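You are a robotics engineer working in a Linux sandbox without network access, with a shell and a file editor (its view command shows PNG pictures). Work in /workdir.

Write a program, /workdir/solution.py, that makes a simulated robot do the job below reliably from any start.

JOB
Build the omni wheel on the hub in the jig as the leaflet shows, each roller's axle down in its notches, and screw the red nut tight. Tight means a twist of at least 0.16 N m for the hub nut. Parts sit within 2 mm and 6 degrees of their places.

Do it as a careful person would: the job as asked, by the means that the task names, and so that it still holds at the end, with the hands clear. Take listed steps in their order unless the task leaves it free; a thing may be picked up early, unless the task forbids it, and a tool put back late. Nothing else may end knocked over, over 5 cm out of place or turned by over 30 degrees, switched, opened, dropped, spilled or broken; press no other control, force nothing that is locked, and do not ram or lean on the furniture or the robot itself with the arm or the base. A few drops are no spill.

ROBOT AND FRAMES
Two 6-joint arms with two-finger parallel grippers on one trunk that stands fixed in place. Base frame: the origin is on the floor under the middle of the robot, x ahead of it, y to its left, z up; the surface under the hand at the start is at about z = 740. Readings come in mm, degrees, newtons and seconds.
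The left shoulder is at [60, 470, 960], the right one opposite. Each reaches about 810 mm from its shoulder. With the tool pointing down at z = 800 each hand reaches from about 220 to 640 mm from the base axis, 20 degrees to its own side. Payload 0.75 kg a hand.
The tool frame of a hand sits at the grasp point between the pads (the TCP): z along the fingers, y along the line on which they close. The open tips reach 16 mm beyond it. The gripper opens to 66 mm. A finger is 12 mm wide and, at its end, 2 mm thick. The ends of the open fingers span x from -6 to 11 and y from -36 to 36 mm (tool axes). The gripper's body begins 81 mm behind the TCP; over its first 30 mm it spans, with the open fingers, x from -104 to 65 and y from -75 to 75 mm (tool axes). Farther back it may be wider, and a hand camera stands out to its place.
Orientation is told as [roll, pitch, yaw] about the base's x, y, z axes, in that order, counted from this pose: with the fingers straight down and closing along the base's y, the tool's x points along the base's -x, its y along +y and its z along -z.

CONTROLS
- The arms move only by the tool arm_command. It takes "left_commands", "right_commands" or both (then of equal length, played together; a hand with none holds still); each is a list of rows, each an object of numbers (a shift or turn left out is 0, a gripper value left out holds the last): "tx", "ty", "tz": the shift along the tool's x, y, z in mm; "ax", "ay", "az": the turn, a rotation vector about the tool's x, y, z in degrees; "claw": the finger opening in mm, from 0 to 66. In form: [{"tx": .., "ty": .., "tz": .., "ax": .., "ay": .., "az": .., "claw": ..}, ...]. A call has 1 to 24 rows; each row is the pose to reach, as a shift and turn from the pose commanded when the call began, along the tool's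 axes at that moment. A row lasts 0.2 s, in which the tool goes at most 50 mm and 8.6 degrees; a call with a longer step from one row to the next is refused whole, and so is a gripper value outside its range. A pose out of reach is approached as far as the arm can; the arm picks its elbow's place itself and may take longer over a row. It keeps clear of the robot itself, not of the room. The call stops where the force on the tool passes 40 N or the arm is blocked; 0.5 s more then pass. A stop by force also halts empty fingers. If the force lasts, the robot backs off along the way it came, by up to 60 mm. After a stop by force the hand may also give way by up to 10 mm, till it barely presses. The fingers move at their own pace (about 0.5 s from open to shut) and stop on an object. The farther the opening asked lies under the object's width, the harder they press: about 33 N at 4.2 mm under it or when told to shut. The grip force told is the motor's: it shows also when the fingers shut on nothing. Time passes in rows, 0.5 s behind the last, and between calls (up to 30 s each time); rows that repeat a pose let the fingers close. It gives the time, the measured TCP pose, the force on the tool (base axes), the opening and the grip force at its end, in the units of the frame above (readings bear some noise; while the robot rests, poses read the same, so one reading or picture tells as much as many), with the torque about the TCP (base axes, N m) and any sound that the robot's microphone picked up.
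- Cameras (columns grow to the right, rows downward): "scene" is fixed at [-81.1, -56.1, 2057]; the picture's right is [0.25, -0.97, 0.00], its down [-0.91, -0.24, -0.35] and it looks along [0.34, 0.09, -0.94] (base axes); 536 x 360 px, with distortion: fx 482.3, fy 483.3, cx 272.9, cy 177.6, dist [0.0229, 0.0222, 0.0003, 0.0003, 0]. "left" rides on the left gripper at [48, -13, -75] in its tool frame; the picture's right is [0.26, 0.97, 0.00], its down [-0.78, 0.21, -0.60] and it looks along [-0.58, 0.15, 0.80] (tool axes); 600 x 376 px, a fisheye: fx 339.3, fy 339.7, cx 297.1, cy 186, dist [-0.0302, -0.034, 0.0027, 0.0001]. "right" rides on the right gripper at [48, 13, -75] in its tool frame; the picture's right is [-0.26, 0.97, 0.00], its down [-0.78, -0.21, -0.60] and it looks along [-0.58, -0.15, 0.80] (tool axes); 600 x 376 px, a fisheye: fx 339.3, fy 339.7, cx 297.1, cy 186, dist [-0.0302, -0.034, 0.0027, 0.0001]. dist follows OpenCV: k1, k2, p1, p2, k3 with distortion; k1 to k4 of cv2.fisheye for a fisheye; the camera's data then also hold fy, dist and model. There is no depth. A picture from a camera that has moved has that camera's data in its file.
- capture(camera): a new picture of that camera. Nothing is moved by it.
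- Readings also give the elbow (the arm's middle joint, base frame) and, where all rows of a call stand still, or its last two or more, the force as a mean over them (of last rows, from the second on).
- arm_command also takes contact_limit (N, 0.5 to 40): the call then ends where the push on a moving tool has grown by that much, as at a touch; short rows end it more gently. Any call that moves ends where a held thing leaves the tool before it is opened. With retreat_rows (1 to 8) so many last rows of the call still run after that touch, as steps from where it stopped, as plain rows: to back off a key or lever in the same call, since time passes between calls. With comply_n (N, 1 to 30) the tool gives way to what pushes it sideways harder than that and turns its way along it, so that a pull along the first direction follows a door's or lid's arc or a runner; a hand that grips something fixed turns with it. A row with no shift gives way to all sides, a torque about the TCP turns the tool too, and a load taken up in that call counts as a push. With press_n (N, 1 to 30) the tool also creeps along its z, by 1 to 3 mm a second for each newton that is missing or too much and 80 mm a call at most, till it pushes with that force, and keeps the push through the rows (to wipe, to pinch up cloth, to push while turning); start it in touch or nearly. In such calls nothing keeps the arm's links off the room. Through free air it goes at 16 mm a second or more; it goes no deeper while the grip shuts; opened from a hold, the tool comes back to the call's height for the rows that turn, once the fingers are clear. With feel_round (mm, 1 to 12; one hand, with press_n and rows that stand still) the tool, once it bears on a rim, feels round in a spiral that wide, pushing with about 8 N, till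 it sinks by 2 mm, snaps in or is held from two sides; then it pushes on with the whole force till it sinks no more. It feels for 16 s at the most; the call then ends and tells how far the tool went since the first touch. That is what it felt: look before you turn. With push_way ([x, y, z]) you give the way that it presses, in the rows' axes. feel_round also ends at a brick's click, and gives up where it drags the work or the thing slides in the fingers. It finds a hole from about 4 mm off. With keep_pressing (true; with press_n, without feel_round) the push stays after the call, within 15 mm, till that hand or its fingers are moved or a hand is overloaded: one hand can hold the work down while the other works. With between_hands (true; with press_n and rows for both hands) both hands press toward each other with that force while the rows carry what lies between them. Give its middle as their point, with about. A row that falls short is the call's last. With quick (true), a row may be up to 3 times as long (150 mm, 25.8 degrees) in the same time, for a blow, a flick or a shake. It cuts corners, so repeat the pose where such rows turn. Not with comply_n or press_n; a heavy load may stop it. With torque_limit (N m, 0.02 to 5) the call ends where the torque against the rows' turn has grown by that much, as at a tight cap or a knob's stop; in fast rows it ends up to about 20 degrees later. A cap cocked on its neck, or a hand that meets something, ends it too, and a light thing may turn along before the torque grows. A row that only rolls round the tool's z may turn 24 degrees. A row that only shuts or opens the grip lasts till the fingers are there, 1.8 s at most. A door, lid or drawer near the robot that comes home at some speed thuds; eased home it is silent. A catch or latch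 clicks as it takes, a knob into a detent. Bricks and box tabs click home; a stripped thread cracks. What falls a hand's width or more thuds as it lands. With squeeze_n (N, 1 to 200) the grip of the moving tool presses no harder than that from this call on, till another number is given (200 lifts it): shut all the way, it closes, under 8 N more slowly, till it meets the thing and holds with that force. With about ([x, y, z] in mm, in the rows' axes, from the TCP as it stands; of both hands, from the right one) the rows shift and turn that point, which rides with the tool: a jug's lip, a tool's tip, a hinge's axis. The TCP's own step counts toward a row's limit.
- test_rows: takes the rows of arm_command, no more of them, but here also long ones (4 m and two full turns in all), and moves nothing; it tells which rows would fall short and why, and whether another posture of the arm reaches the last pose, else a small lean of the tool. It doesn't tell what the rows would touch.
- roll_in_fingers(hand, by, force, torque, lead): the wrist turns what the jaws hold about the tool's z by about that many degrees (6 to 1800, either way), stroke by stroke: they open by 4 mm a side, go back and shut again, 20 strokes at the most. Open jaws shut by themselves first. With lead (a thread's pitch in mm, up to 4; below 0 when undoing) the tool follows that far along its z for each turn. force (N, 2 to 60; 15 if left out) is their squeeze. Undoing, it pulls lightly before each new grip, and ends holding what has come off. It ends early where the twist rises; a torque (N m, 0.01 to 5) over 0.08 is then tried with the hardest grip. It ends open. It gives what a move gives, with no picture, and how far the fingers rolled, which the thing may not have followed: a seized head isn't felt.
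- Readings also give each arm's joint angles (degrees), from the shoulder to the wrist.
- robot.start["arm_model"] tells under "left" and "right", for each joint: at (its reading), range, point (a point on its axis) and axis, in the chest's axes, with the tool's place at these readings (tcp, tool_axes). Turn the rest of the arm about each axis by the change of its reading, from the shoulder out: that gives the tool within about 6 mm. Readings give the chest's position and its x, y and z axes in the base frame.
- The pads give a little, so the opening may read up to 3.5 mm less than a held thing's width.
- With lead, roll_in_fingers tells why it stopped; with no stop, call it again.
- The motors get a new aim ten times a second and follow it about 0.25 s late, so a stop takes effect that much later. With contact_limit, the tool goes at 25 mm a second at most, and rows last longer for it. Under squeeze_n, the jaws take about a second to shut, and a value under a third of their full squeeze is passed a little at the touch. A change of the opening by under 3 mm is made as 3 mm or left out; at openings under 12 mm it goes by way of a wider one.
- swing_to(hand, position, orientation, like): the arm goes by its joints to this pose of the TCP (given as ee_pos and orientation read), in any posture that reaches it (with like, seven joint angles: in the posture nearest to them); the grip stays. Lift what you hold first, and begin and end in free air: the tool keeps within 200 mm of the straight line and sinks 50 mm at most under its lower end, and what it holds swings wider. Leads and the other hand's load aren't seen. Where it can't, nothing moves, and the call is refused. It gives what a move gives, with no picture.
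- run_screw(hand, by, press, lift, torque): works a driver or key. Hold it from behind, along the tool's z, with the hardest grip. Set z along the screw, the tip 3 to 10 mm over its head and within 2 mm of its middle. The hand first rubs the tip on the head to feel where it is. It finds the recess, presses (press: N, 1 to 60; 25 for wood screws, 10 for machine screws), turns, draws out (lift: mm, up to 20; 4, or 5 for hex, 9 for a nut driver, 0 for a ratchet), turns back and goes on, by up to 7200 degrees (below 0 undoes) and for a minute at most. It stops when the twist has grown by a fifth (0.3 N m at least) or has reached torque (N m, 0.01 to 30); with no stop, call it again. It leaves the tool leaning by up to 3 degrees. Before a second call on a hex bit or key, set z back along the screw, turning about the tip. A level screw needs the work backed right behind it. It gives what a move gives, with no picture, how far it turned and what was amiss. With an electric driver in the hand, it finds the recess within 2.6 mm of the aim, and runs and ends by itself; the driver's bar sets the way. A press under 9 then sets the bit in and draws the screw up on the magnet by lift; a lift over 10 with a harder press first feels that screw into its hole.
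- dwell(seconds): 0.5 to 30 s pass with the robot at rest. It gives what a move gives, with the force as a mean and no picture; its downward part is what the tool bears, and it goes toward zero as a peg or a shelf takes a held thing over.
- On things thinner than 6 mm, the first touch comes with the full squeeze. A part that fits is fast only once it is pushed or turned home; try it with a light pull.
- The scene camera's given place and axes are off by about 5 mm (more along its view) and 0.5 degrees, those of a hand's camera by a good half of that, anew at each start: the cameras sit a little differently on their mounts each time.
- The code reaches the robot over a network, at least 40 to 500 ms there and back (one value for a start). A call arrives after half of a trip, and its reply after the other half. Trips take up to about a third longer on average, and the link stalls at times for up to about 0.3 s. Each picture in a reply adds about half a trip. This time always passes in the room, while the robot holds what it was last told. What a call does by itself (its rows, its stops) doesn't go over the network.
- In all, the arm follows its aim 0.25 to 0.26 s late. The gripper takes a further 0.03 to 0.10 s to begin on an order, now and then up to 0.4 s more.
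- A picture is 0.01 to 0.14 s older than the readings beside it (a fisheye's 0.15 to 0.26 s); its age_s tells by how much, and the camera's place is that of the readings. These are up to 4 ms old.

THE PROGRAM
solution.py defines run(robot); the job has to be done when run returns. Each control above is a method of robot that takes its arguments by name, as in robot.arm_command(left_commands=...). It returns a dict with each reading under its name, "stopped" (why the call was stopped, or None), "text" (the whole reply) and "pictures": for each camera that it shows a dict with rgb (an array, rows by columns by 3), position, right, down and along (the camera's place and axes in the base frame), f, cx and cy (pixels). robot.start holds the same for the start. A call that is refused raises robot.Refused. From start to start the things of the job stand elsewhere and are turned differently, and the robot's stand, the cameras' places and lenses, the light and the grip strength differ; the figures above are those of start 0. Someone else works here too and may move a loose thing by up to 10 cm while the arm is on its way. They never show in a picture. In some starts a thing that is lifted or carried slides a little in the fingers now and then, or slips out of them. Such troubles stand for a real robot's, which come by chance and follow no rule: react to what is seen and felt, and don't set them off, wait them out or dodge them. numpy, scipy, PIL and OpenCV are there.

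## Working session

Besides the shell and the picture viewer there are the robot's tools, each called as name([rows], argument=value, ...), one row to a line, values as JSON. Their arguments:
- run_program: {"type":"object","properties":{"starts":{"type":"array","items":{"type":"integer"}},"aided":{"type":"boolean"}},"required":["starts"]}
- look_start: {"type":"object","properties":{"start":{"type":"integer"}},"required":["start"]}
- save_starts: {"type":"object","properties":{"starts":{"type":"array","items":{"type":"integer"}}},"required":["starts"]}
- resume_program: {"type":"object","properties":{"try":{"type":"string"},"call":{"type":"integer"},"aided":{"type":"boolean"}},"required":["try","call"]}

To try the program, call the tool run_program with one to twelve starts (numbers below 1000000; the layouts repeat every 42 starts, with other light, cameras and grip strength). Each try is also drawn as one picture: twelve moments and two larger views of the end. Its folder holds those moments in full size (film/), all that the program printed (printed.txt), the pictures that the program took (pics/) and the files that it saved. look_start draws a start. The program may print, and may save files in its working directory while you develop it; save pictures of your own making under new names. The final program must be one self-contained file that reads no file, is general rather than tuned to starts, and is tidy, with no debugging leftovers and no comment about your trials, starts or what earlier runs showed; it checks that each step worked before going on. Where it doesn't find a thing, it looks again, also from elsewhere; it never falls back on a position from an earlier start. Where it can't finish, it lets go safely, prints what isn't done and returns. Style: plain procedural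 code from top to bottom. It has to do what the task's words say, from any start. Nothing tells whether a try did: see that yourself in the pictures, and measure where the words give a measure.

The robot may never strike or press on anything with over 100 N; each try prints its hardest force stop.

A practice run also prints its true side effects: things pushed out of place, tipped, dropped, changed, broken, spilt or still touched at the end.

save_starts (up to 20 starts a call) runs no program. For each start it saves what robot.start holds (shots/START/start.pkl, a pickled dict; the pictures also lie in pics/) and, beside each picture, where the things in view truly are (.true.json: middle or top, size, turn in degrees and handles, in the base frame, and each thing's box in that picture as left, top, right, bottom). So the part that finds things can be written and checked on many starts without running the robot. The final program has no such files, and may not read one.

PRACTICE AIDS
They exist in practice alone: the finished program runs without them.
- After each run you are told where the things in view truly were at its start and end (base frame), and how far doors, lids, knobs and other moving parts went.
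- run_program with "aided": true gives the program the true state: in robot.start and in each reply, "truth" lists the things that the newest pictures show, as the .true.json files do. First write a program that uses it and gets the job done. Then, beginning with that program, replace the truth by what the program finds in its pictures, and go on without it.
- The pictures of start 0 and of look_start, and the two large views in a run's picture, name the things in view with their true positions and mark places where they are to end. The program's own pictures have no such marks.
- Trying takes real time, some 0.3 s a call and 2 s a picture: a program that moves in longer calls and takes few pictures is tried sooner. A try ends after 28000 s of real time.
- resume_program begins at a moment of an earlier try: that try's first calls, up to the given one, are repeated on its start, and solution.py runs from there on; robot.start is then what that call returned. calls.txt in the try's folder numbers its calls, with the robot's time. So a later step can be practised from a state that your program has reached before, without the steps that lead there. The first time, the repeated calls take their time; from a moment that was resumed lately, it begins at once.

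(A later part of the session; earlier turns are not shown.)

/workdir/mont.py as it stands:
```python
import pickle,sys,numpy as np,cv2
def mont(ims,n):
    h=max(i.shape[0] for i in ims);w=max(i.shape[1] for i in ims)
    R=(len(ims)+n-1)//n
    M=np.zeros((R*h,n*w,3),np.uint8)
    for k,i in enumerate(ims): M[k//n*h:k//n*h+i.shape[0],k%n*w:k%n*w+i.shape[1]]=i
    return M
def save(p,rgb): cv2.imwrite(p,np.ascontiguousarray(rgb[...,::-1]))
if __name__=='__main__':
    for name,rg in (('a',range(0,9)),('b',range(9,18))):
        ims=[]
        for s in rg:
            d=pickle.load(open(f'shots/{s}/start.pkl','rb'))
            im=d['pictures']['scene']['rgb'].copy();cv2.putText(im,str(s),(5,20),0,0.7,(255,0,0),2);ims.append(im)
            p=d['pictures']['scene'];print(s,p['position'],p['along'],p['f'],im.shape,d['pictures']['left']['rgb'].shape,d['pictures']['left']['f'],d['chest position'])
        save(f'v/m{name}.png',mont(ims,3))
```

View /workdir/v/a.png

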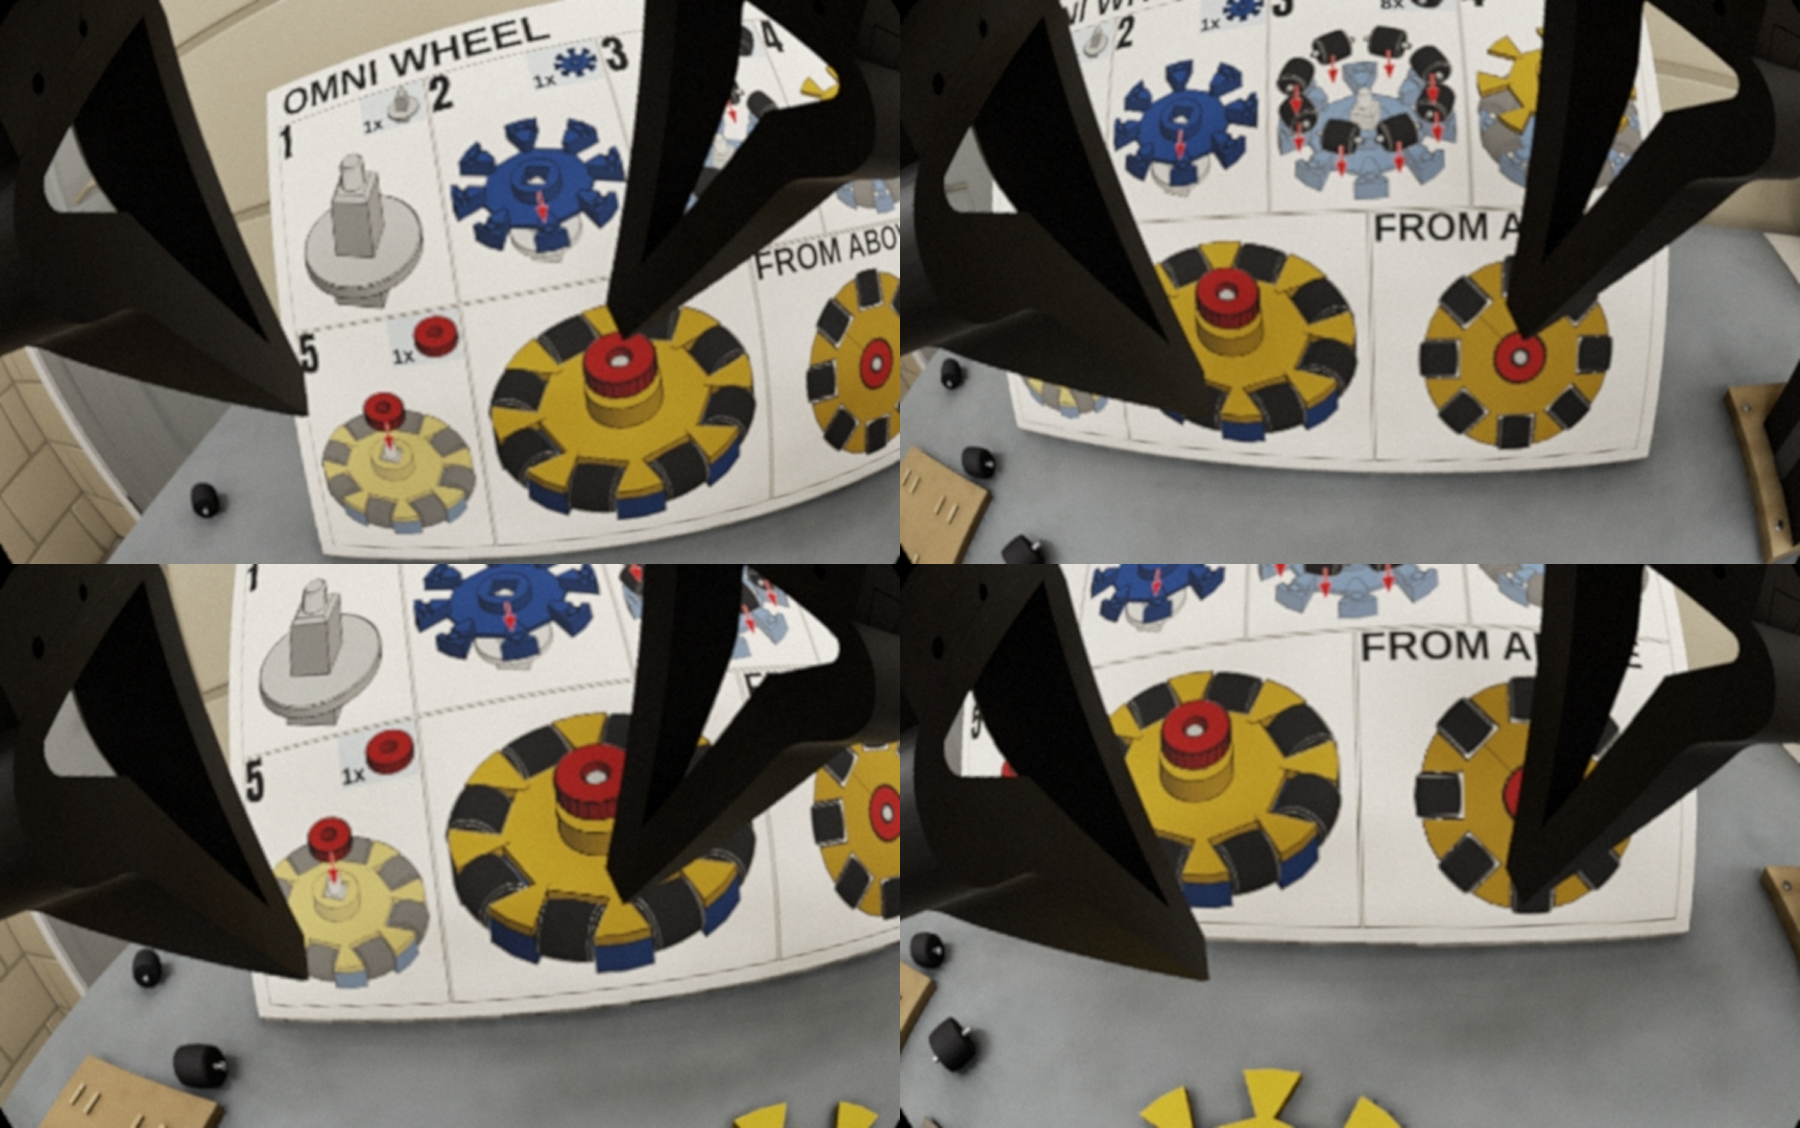

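View /workdir/v/b.png

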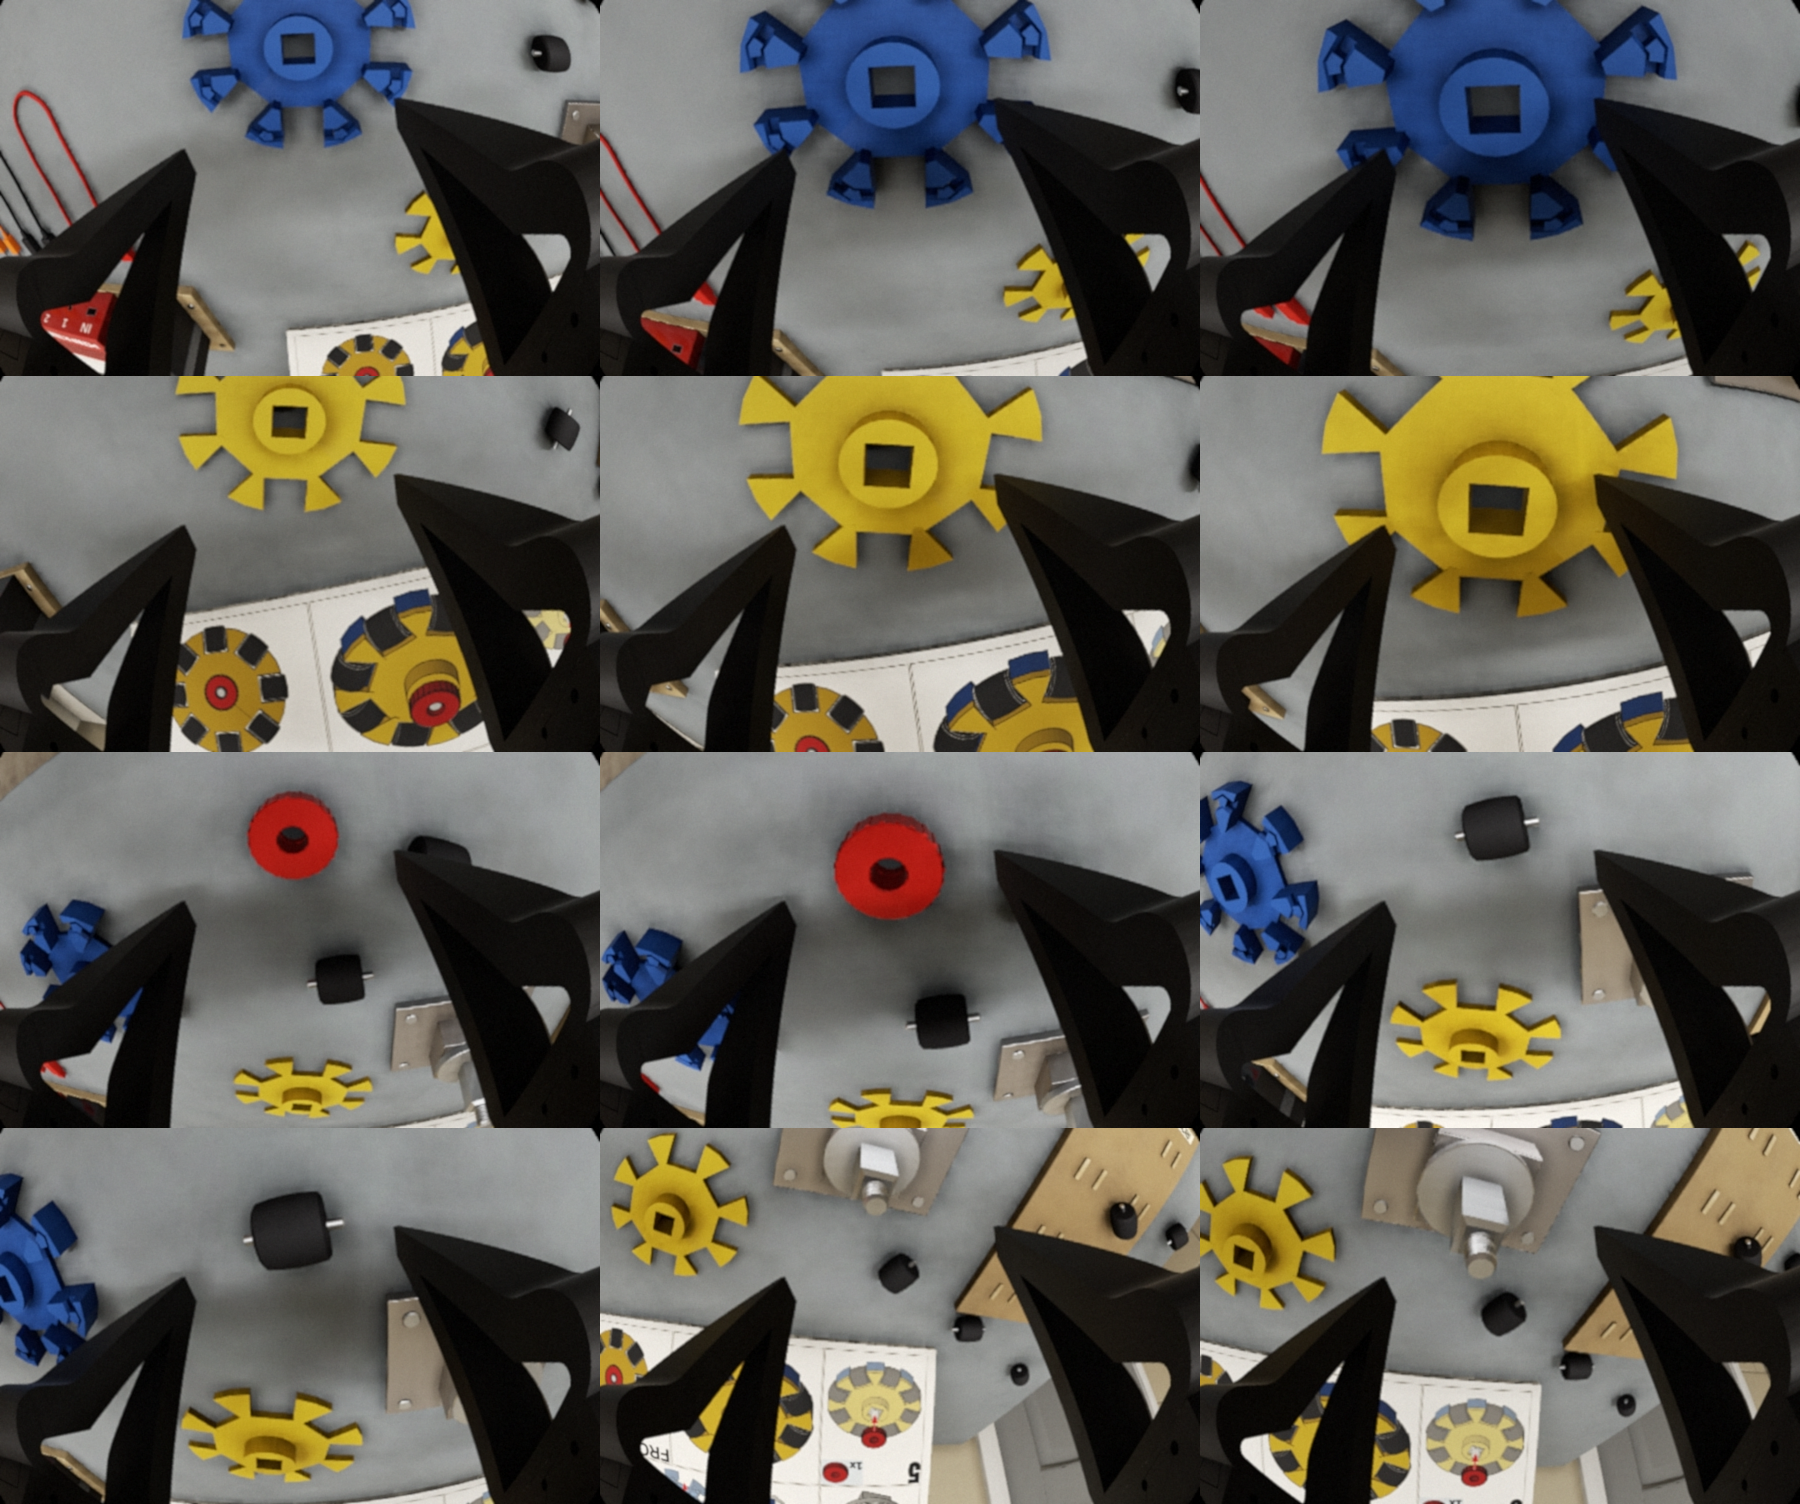

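```bash
cd /workdir; python3 -c "
import pickle,cv2
from mont import *
L=pickle.load(open('runs/006_start0/log.pkl','rb'))
ims=[l['r']['pictures']['right']['rgb'] for l in L]
def z(i,x0,y0,w,h,f,g=0.7): 
    c=cv2.resize(ims[i][y0:y0+h,x0:x0+w],None,fx=f,fy=f,interpolation=cv2.INTER_CUBIC)
    return ((c/255.)**g*255).astype(np.uint8)
save('v/a.png',mont([z(6,100,0,400,250,2),z(17,100,0,400,250,2),z(18,100,0,400,250,2),z(16,100,50,400,250,2)],2))
save('v/b.png',mont([ims[19],ims[18]],2))
"
```

```text
(no output)
```

View /workdir/v/a.png

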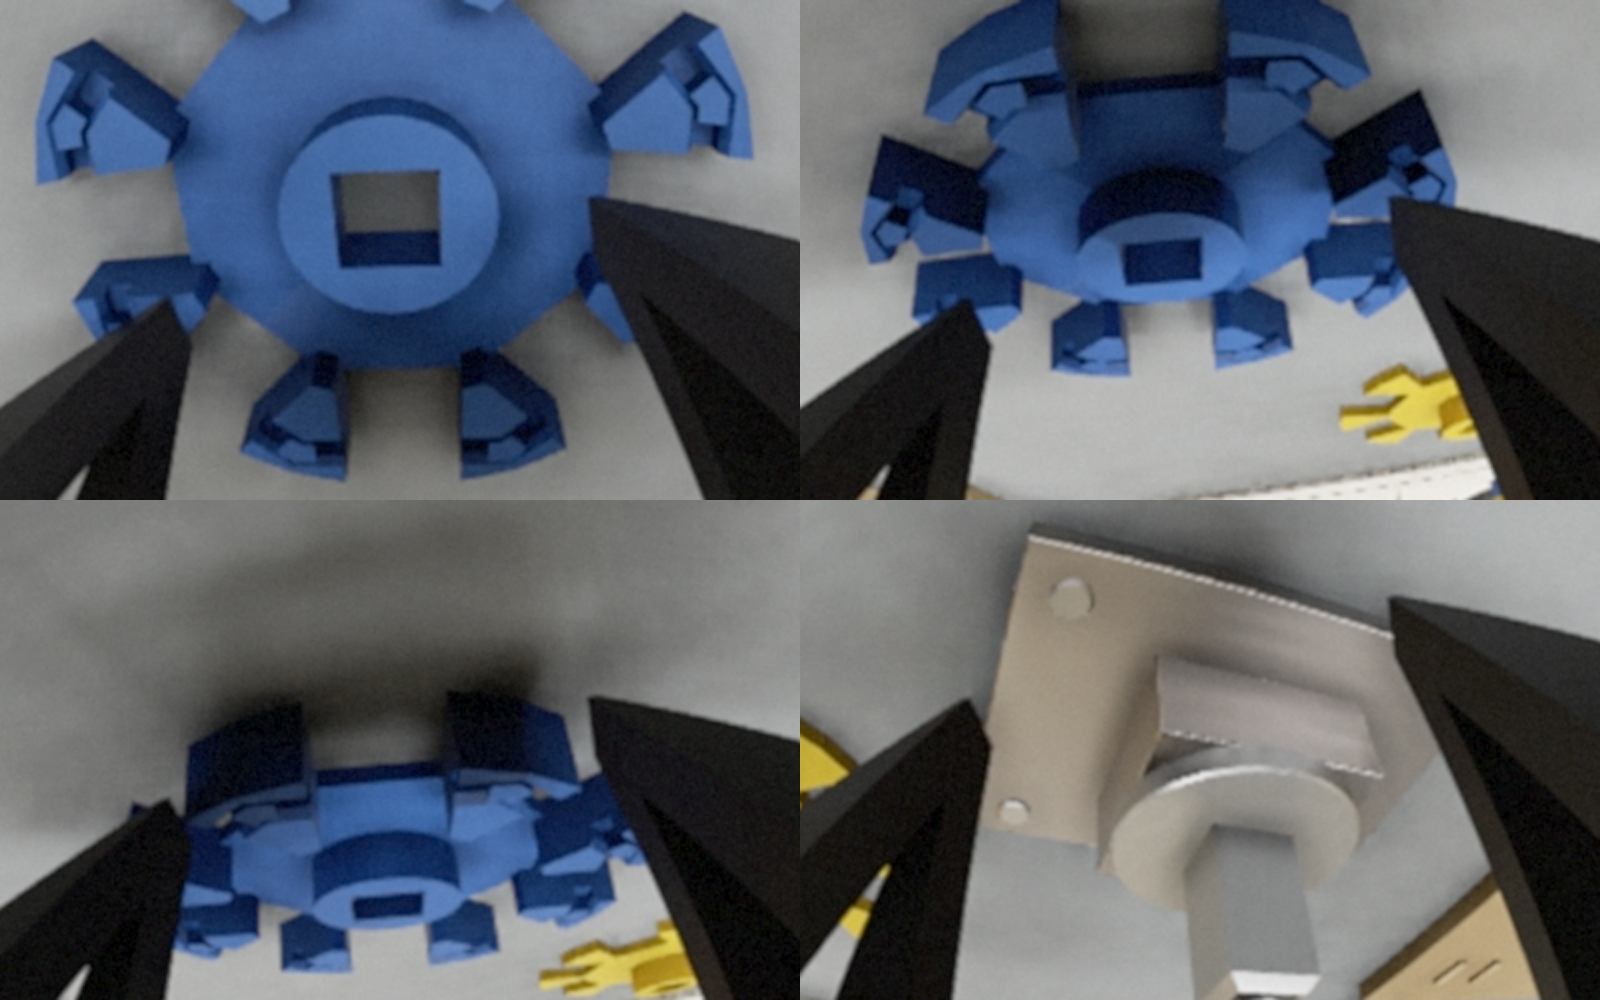

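View /workdir/v/b.png

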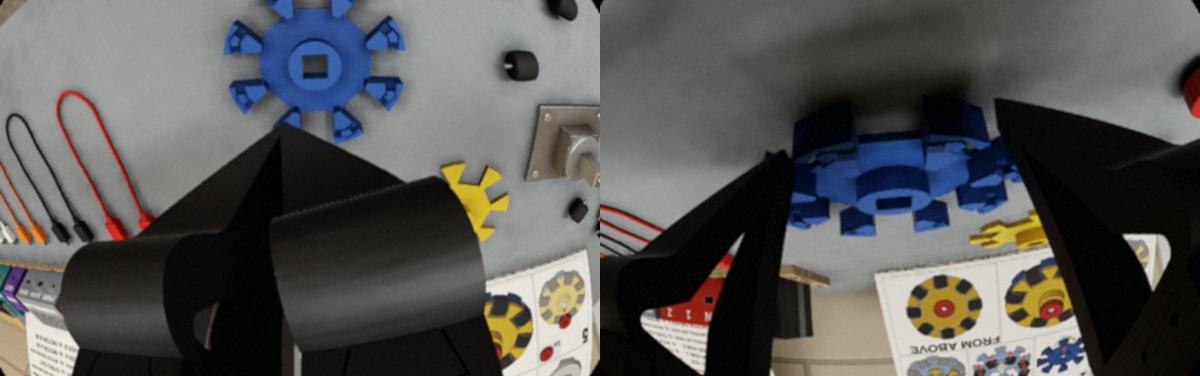

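```bash
cd /workdir; python3 -c "
import pickle,cv2
from mont import *
L=pickle.load(open('runs/006_start0/log.pkl','rb'))
ims=[l['r']['pictures']['right']['rgb'] for l in L]
def z(i,x0,y0,w,h,f,g=0.55): 
    c=cv2.resize(ims[i][y0:y0+h,x0:x0+w].astype(np.float32),None,fx=f,fy=f,interpolation=cv2.INTER_LANCZOS4).clip(0,255)
    return ((c/200.).clip(0,1)**g*255).astype(np.uint8)
save('v/a.png',mont([z(6,110,10,100,90,5),z(6,385,0,100,90,5),z(17,385,35,100,90,5),z(17,120,55,100,90,5),z(17,155,0,100,90,5),z(17,300,0,100,90,5)],3))
"
```

```text
(no output)
```

View /workdir/v/a.png

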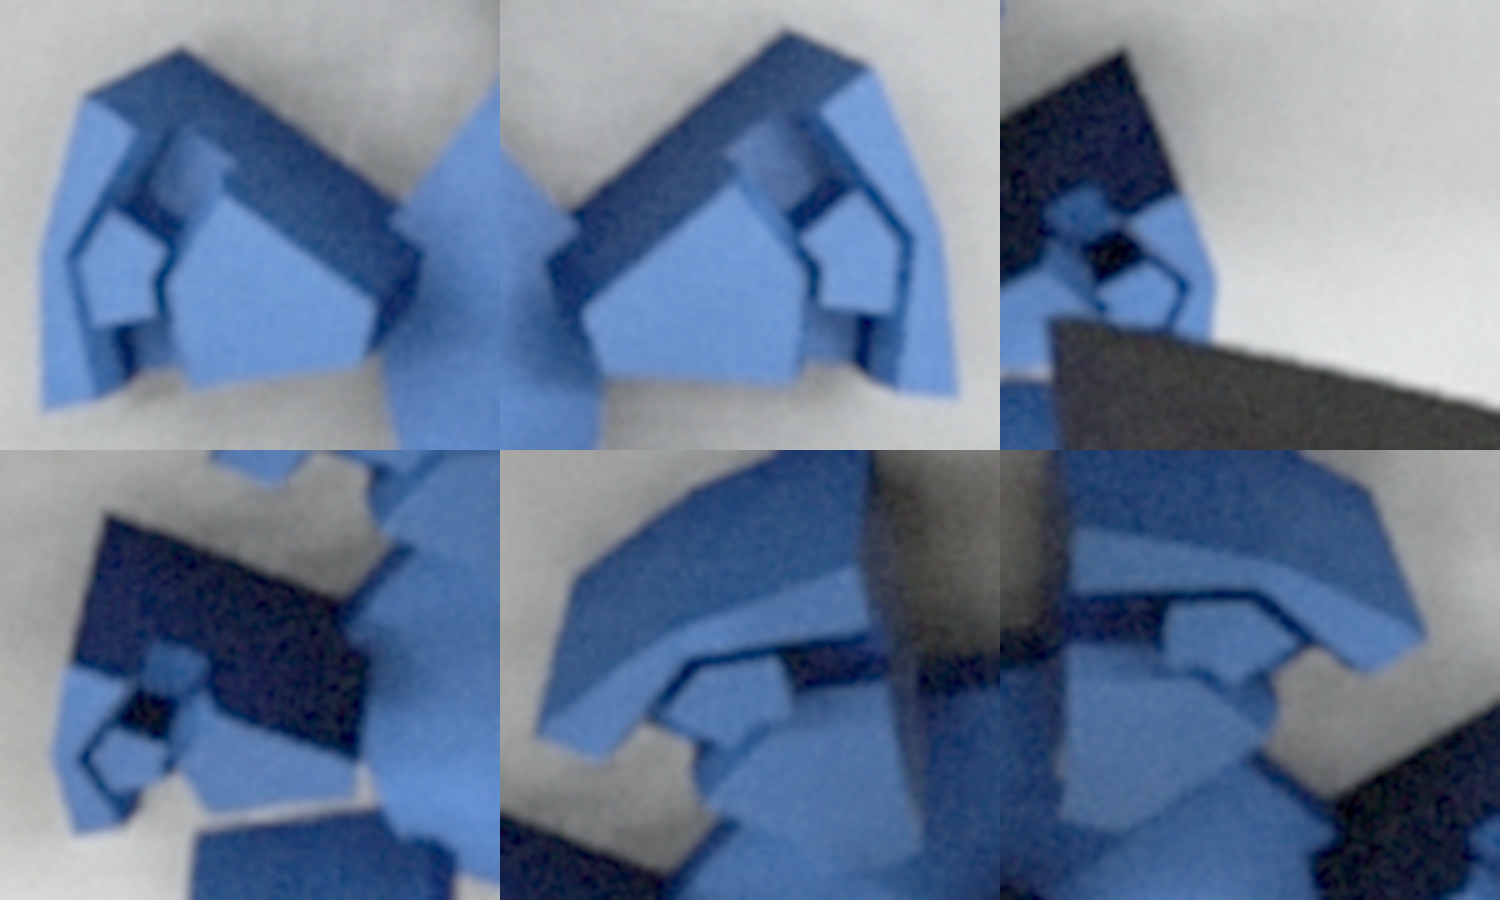

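```bash
cd /workdir; cat > vis0.py <<'E'
import numpy as np, cv2, pickle
from scipy.spatial.transform import Rotation as Rot
from scipy.ndimage import map_coordinates
from scipy.optimize import least_squares
from mont import mont,save
def rv(v): return Rot.from_rotvec(v,degrees=True).as_matrix()
def rz(a): return rv([0,0,a])
def T(R=np.eye(3),p=(0,0,0)):
    M=np.eye(4);M[:3,:3]=R;M[:3,3]=p;return M
def ap(M,P): return P@M[:3,:3].T+M[:3,3]
def dT(x): return T(rv(x[3:6]),x[:3])
inv=np.linalg.inv
def campose(p):
    R=np.c_[p['right'],p['down'],p['along']];u,_,v=np.linalg.svd(R);return T(u@v,p['position'])
def proj(p,X):
    k=p['dist'];r=np.hypot(X[...,0],X[...,1])+1e-9
    if p['model']=='fisheye':
        t=np.arctan2(r,X[...,2]);t2=t*t
        s=t*(1+t2*(k[0]+t2*(k[1]+t2*(k[2]+t2*k[3]))))/r
        return np.stack([p['cx']+p['f']*s*X[...,0],p['cy']+p['fy']*s*X[...,1]],-1)
    x=X[...,0]/X[...,2];y=X[...,1]/X[...,2];r2=x*x+y*y;s=1+r2*(k[0]+r2*(k[1]+r2*k[4]))
    return np.stack([p['cx']+p['f']*(x*s+2*k[2]*x*y+k[3]*(r2+2*x*x)),p['cy']+p['fy']*(y*s+k[2]*(r2+2*y*y)+2*k[3]*x*y)],-1)
def unproj(p,uv):
    uv=np.asarray(uv,float);k=p['dist'];x=(uv[...,0]-p['cx'])/p['f'];y=(uv[...,1]-p['cy'])/p['fy'];d=np.hypot(x,y)+1e-9
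    t=d.copy()
    if p['model']=='fisheye':
        for _ in range(12): t2=t*t;t=np.minimum(d/(1+t2*(k[0]+t2*(k[1]+t2*(k[2]+t2*k[3])))),1.4)
    else:
        for _ in range(12): t2=t*t;t=d/(1+t2*(k[0]+t2*(k[1]+t2*k[4])))
        t=np.arctan(t)
    return np.stack([np.sin(t)*x/d,np.sin(t)*y/d,np.cos(t)],-1)
def prism(poly,z0,z1):
    poly=np.array(poly,float);e=np.roll(poly,-1,0)-poly;n=np.c_[e[:,1],-e[:,0]];n/=np.linalg.norm(n,axis=1)[:,None]
    if (n[0]@(poly.mean(0)-poly[0]))>0:n=-n
    return np.vstack([np.c_[n,0*n[:,0],(n*poly).sum(1)],[0,0,1,z1],[0,0,-1,-z0]])
def hidden(P,eye,solids,m=0.15):
    h=np.zeros(len(P),bool);D=eye-P
    for S in solids:
        a=S[:,3]-m-P@S[:,:3].T;b=D@S[:,:3].T
        t=a/np.where(abs(b)<1e-9,1e-9,b)
        lo=np.where(b<0,t,0).max(1).clip(0);hi=np.where(b>=0,t,1).min(1).clip(None,1)
        h|=lo<hi
    return h
def ngon(r,n=32,a0=0): a=np.radians(a0)+np.arange(n)*2*np.pi/n;return np.c_[r*np.cos(a),r*np.sin(a)]
def at(poly,z): return np.c_[np.array(poly,float),np.full(len(poly),z)]
def loop(P,closed=True): return [(P[i],P[(i+1)%len(P)]) for i in range(len(P)-(0 if closed else 1))]
c8,s8=np.cos(np.pi/8),np.sin(np.pi/8);t8=s8/c8
MIR=np.array([[np.cos(np.pi/4),np.sin(np.pi/4)],[np.sin(np.pi/4),-np.cos(np.pi/4)]])
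def sym(pts): pts=np.array(pts,float);return np.vstack([pts,(pts@MIR)[::-1]])
def rot2(P,a): return np.array(P)@rz(a)[:2,:2].T
def sample(segs,counts=None,step=2.):
    A=np.array([s[0] for s in segs]);B=np.array([s[1] for s in segs]);L=np.linalg.norm(B-A,axis=1)
    if counts is None: counts=np.maximum(1,np.round(L/step)).astype(int)
    i=np.repeat(np.arange(len(A)),counts);f=np.concatenate([(np.arange(c)+.5)/c for c in counts])
    return A[i]+f[:,None]*(B-A)[i],((B-A)/(L[:,None]+1e-9))[i],counts
def blue(q):
    S=[];V=[]
    for k in range(8):
        r=lambda P:rot2(P,45*k)
        inn=sym([(q['r0'],q['w']),(q['xi'],q['w']),(q['xi'],q['xi']*t8)]);inn=np.delete(inn,3,0)
        out=sym([(q['xo'],q['xo']*t8),(q['xo'],q['w']),(q['xe'],q['w']),(q['Rm']*c8,q['Rm']*s8)]);out=np.delete(out,[4,7],0)
        S+=loop(at(r(inn),q['H']))+loop(at(r(out),q['H']))
        S+=loop(at(r([(q['a'],q['w']),(q['xe'],q['w']),out[3],out[4],np.array([q['a'],q['w']])@MIR]),0),False)
        for v in (out[2],out[4]): S+=[(at(r([v]),0)[0],at(r([v]),q['H'])[0])]
        for v in (inn[0],inn[4]): S+=[(at(r([v]),q['tb'])[0],at(r([v]),q['H'])[0])]
        for z in (0,q['tb']): S+=loop(at(r([(q['a'],-q['w']),(q['a'],q['w'])]),z),False)
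        st=sym([(q['xs0'],q['ys']),(q['xs1'],q['ys']),(q['xs1'],q['xs1']*t8)]);st=np.delete(st,3,0)
        S+=loop(at(r(st),q['H']),False)
        for sg in (1,-1): S+=loop(at(r([(q['xs0'],sg*q['w']),(q['xs1'],sg*q['w'])]),q['zn']),False)
        V+=[prism(r(inn),0,q['H']),prism(r(out[[0,1,2,3]]),0,q['H']),prism(r(out[[0,3,4,5]]),0,q['H']),prism(r(st),0,q['H']),prism(r([inn[0],out[2],out[3],out[4],inn[4]]),0,q['zn'])]
    S+=loop(at(ngon(q['rb']),q['hb']))+loop(at(ngon(q['hw']*2**.5,4,45),q['hb']))+loop(at(ngon(q['hw']*2**.5,4,45),0))
    S+=loop(at(ngon(q['rb']),q['tb']))
    V+=[prism(ngon(q['a']/c8,8,22.5),0,q['tb']),prism(ngon(q['rb']),0,q['hb'])]
    return S,V
def yellow(q):
    S=[];V=[]
    for k in range(8):
        r=lambda P:rot2(P,45*k)
        o=sym([(q['a'],q['w']),(q['xe'],q['w']),(q['Rm']*c8,q['Rm']*s8)]);o=np.delete(o,3,0)
        for z in (0,q['tb']): S+=loop(at(r(np.vstack([[q['a'],-q['w']],o])),z),False)
        V+=[prism(r(o),0,q['tb'])]
    S+=loop(at(ngon(q['rb']),q['hb']))+loop(at(ngon(q['hw']*2**.5,4,45),q['hb']))+loop(at(ngon(q['rb']),q['tb']))
    V+=[prism(ngon(q['a']/c8,8,22.5),0,q['tb']),prism(ngon(q['rb']),0,q['hb'])]
    return S,V
def feat(rgb,s=0.7): return cv2.GaussianBlur(np.sqrt(rgb.astype(np.float32)+8),(0,0),s)
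def search(F,uv,n,rng,mask=None):
    s=np.arange(-rng-1,rng+1.01,.5);X=uv[:,None]+s[None,:,None]*n[:,None];tt=np.c_[-n[:,1],n[:,0]]
    G=0
    for o in (-1,0,1):
        Y=(X+o*tt[:,None]).astype(np.float32);G=G+cv2.remap(F,Y[...,0],Y[...,1],cv2.INTER_LINEAR,borderMode=cv2.BORDER_REPLICATE)/3
    g=np.linalg.norm(G[:,2:]-G[:,:-2],axis=2);s=s[1:-1]
    pk=np.zeros_like(g);pk[:,1:-1]=np.where((g[:,1:-1]>=g[:,2:])&(g[:,1:-1]>=g[:,:-2]),g[:,1:-1],0)
    j=(np.minimum(pk,1.)**.5*np.exp(-.5*(s/rng)**2)).argmax(1).clip(1,len(s)-2);i=np.arange(len(j))
    d=s[j]+.25*(g[i,j-1]-g[i,j+1])/np.minimum(g[i,j-1]-2*g[i,j]+g[i,j+1],-1e-6)
    return d.clip(-rng,rng),pk[i,j]
def match(p,F,M,P,Tn,V,rng,mask,thr=.2):
    uv=proj(p,ap(M,P));t=proj(p,ap(M,P+.1*Tn))-uv;t/=np.linalg.norm(t,axis=1)[:,None]+1e-9;n=np.c_[t[:,1],-t[:,0]]
    ok=(uv[:,0]>3)&(uv[:,1]>3)&(uv[:,0]<F.shape[1]-4)&(uv[:,1]<F.shape[0]-4)&(ap(M,P)[:,2]>5)
    ok[ok]=~mask[uv[ok,1].astype(int),uv[ok,0].astype(int)]
    ok[ok]=~hidden(P[ok],inv(M)[:3,3],V)
    i=np.flatnonzero(ok);d,g=search(F,uv[i],n[i],rng);k=g>thr
    return i[k],(uv[i]+d[:,None]*n[i])[k],n[i][k],i
def fitpose(p,M,P,Tn,V,mask,rngs=(14,10,6,4,3,2,2)):
    F=feat(p['rgb'])
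    for rng in rngs:
        i,y,n,_=match(p,F,M,P,Tn,V,rng,mask)
        r=least_squares(lambda x:((proj(p,ap(M@dT(x),P[i]))-y)*n).sum(1),np.zeros(6),loss='cauchy',f_scale=rng/4,max_nfev=15)
        M=M@dT(r.x)
    return M,np.median(abs(r.fun)),len(i)
def draw(p,M,P,V,f=2,im=None,col=(255,0,0)):
    if im is None: im=cv2.resize(((p['rgb']/255.)**.7*255).astype(np.uint8),None,fx=f,fy=f,interpolation=cv2.INTER_CUBIC)
    uv=proj(p,ap(M,P[~hidden(P,inv(M)[:3,3],V)]))
    for u in uv: cv2.circle(im,tuple(np.round(((u+.5)*f-.5)*8).astype(int)),6,col,-1,cv2.LINE_AA,3)
    return im
def fmask(cam):
    m=np.zeros((376,600),np.uint8)
    cv2.fillPoly(m,[np.array([(185,145),(200,172),(172,376),(0,376),(0,250),(55,248)]),np.array([(392,96),(470,110),(600,140),(600,376),(485,376),(392,130)])],1)
    return (m if cam=='right' else m[:,::-1])>0
E
cat > e1.py <<'E'
from vis0 import *
L=pickle.load(open('runs/006_start0/log.pkl','rb'))
ps=[l['r']['pictures']['right'] for l in L]
qb=dict(a=34.5,tb=4,w=12,r0=33,H=14,xi=44,xo=52,xe=57,Rm=59,rb=17,hb=15,hw=8.3,xs0=46,xs1=50,ys=17,zn=9)
S,V=blue(qb);P,Tn,_=sample(S)
ims=[]
for k in (4,5,6,17):
    p=ps[k];M=inv(campose(p))@T(rz(-7),(354,-203,740))
    ims.append(draw(p,M,P,V,1.3))
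save('v/a.png',mont(ims,2))
E
python3 e1.py
```

```text
(no output)
```

View /workdir/v/a.png

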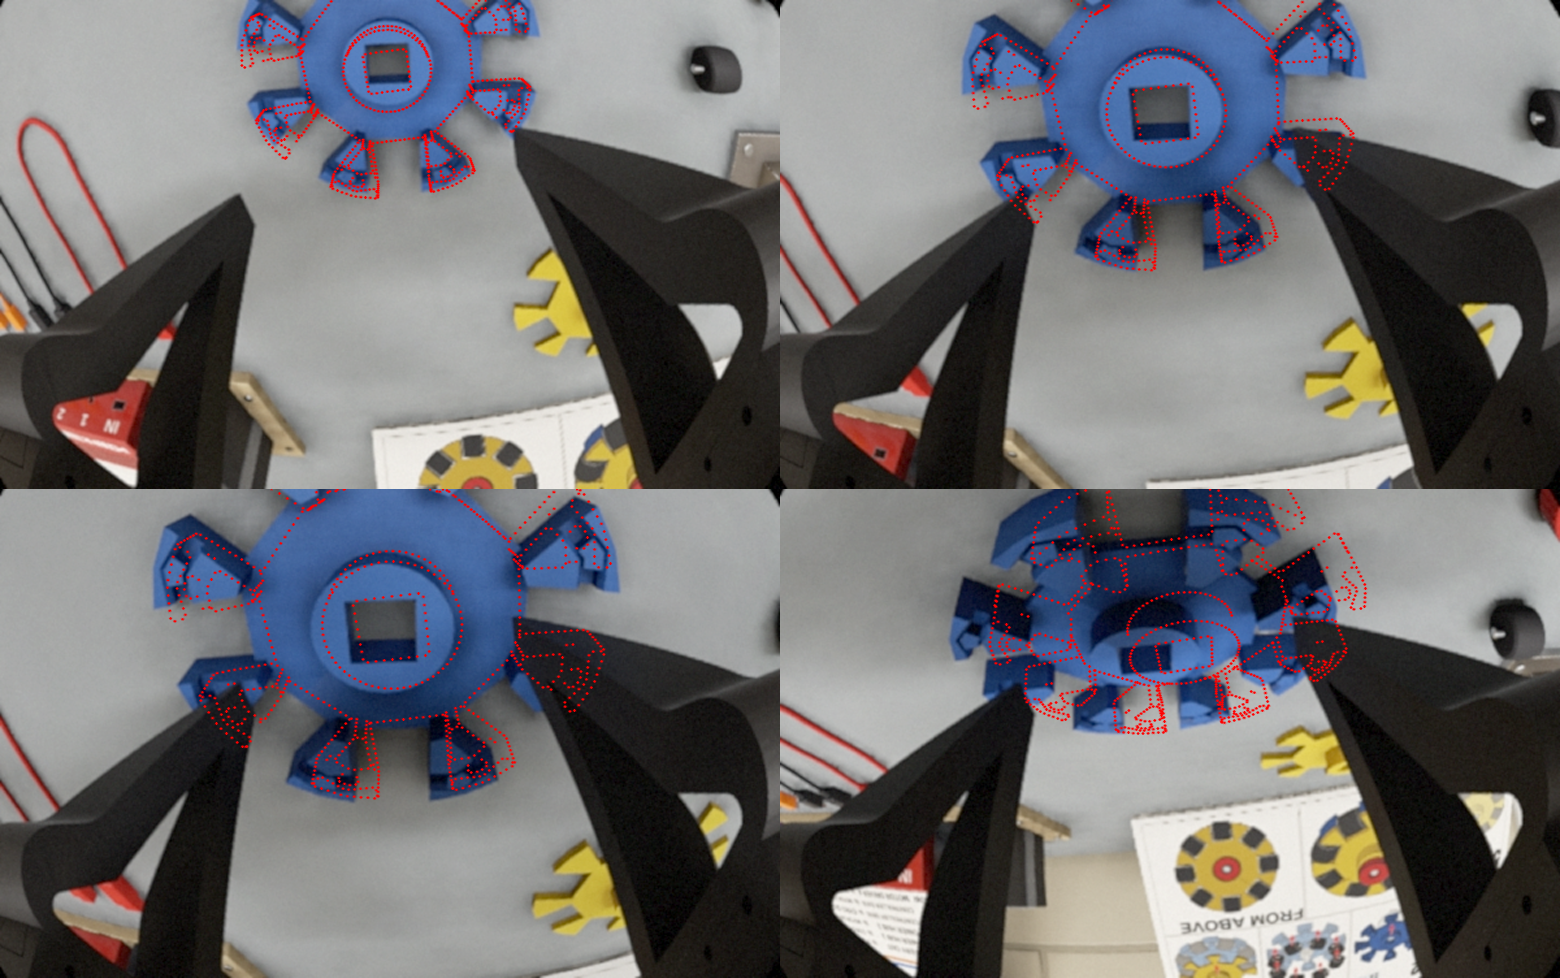

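```bash
cd /workdir; cat >> vis0.py <<'E'
def calib(fn,q,free,views,rngs=(4,3,2,2,1.5,1.5),step=1.5,thr=.2):
    cnt=sample(fn(q)[0],step=step)[2];Fs=[feat(v['p']['rgb']) for v in views]
    for rng in rngs:
        S,V=fn(q);P,Tn,_=sample(S,cnt)
        C=[match(v['p'],F,v['M'],P,Tn,V,rng,v['mask'],thr) for v,F in zip(views,Fs)]
        J=[]
        for k in free:
            J.append((sample(fn({**q,k:q[k]+.01})[0],cnt)[0]-P)/.01)
        J=np.array(J);nf=len(free)
        def res(x):
            Q=P+np.tensordot(x[:nf],J,1)
            return np.concatenate([((proj(v['p'],ap(v['M']@dT(x[nf+6*j:nf+6*j+6]),Q[c[0]]))-c[1])*c[2]).sum(1) for j,(v,c) in enumerate(zip(views,C))]+[x[:nf]*.1])
        r=least_squares(res,np.zeros(nf+6*len(views)),loss='cauchy',f_scale=rng/4,max_nfev=12)
        for k,d in zip(free,r.x): q[k]=round(float(q[k]+d),2)
        for j,v in enumerate(views): v['M']=v['M']@dT(r.x[nf+6*j:nf+6*j+6])
    print(q,np.median(abs(r.fun)),len(r.fun))
    return q
def colour_init(p,M,V0,S,mask,kind):
    # coarse search: silhouettes of colour
    from scipy.optimize import minimize
    f=p['rgb'].astype(np.float32);s=f.sum(2)+20
    c=(f[...,2]-f[...,0])/s>.12 if kind=='b' else (f[...,0]+f[...,1]-2*f[...,2])/s>.45
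    def cost(x):
        m=np.zeros(c.shape,np.uint8);Mx=M@dT(x)
        for Q in V0: cv2.fillConvexPoly(m,cv2.convexHull((proj(p,ap(Mx,Q))*8).astype(np.int32)),1,shift=3)
        m=(m>0)&~mask
        return -((m&c).sum()-(m&~c).sum())
    best=min((minimize(cost,[0,0,0,0,0,a],method='Nelder-Mead',options=dict(initial_simplex=np.vstack([np.zeros(6),np.diag([6,6,6,3,3,5])])+[0,0,0,0,0,a],maxfev=500)) for a in (0,5)),key=lambda r:r.fun)
    return M@dT(best.x)
def hulls(q,H):
    o=sym([(q['a'],q['w']),(q['xe'],q['w']),(q['Rm']*c8,q['Rm']*s8)])
    f=lambda P,z:np.vstack([at(P,0),at(P,z)])
    return [f(rot2(o,45*k),H) for k in range(8)]+[f(ngon(q['a']/c8,8,22.5),q['tb']),f(ngon(q['rb'],12),q['hb'])]
def err(p,M,W):
    Ct=W@inv(M);Cr=campose(p);tcp=np.array([48,13,-75.])
    return np.round(Ct[:3,3]-Cr[:3,3],1),np.round(Rot.from_matrix(Ct[:3,:3]@Cr[:3,:3].T).as_rotvec(degrees=True),1)
E
cat > e1.py <<'E'
from vis0 import *
L=pickle.load(open('runs/006_start0/log.pkl','rb'))
ps=[l['r']['pictures']['right'] for l in L]
qb=dict(a=34.5,tb=4,w=12,r0=33,H=14,xi=44,xo=52,xe=57,Rm=59,rb=17,hb=15,hw=8.3,xs0=46,xs1=50,ys=17,zn=9)
qy=dict(a=34.5,tb=4,w=12,xe=57,Rm=59,rb=17,hb=17,hw=8.3)
ims=[]
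for fn,q,ks,W,kind,H in ((blue,qb,(4,5,6,17,18,12),T(rz(-7),(354,-203,740)),'b',14),(yellow,qy,(7,8,9,13,14,15),T(rz(75),(511,-94,740)),'y',4)):
    S,V=fn(q);P,Tn,_=sample(S);views=[]
    for k in ks:
        p=ps[k];M=inv(campose(p))@W
        M=colour_init(p,M,hulls(q,H),S,fmask('right'),kind)
        M,e,n=fitpose(p,M,P,Tn,V,fmask('right'),(6,4,3));views.append(dict(p=p,M=M,mask=fmask('right')))
    q=calib(fn,q,[k for k in q if k!='xe'],views)
    S,V=fn(q);P,Tn,_=sample(S)
    for k,v in zip(ks,views): print(k,L[k]['last']['right_joint angles'],*err(v['p'],v['M'],W))
    ims+=[draw(v['p'],v['M'],P,V,2)[0:520,200:1000] for v in views[2:4]]
save('v/a.png',mont(ims,2))
E
time python3 e1.py
```

```text
{'a': 36.44, 'tb': 3.42, 'w': 11.49, 'r0': 33.22, 'H': 14.1, 'xi': 45.31, 'xo': 52.51, 'xe': 57, 'Rm': 58.79, 'rb': 16.71, 'hb': 14.16, 'hw': 7.84, 'xs0': 46.95, 'xs1': 51.25, 'ys': 16.71, 'zn': 9.48} 0.2564510227837853 5274
4 [41.5, 20.0, 0.0, 105.4, -0.1, 54.8, 41.5] [-1.6  1.7 -8.7] [-2.3 -1.8  4.6]
5 [41.5, 25.9, 0.0, 107.4, -0.1, 46.9, 41.4] [-2.   1.6 -7.6] [-2.1 -1.7  5. ]
6 [41.3, 28.5, 0.0, 107.9, 0.0, 43.9, 41.2] [-2.   1.8 -7.1] [-2.1 -1.6  5.1]
17 [58.8, 20.2, 0.0, 129.3, -62.4, 28.9, 114.3] [ 0.1  4.4 -6. ] [-2.3 -1.8  5.3]
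18 [63.6, 22.7, 0.0, 132.3, -69.0, 28.7, 126.6] [ 0.7  4.7 -6.1] [-2.1 -1.7  5.4]
12 [53.5, 44.3, 0.0, 71.0, 0.0, 65.5, 53.5] [-2.5 -0.5 -9.4] [-2.2 -2.5  4.1]
{'a': 36.31, 'tb': 3.93, 'w': 11.75, 'xe': 57, 'Rm': 58.45, 'rb': 16.59, 'hb': 15.68, 'hw': 7.76} 0.15559055503492455 4005
7 [39.2, 55.0, 0.0, 42.7, 0.0, 78.3, 39.4] [ -1.8   4.5 -11.4] [-2.9 -2.2  3.6]
8 [39.3, 59.7, 0.0, 42.8, 0.1, 74.6, 39.3] [-1.9  3.7 -9.8] [-2.8 -2.3  3.8]
9 [39.3, 62.4, 0.0, 42.3, 0.1, 73.9, 39.3] [-2.2  3.6 -9.1] [-2.8 -2.2  3.9]
13 [53.5, 46.6, 0.0, 71.6, 0.0, 62.5, 53.5] [ 2.3  0.3 -9.6] [-2.1 -2.4  4.7]
14 [52.9, 53.4, 0.0, 41.8, 0.0, 70.1, 23.1] [  0.5  -0.2 -11.6] [-2.5 -3.   3.4]
15 [52.9, 56.3, 0.0, 42.8, 0.0, 67.3, 22.7] [  0.2  -0.1 -11. ] [-2.5 -3.   3.7]
real	0m5.730s
user	0m8.391s
sys	0m0.100s
```

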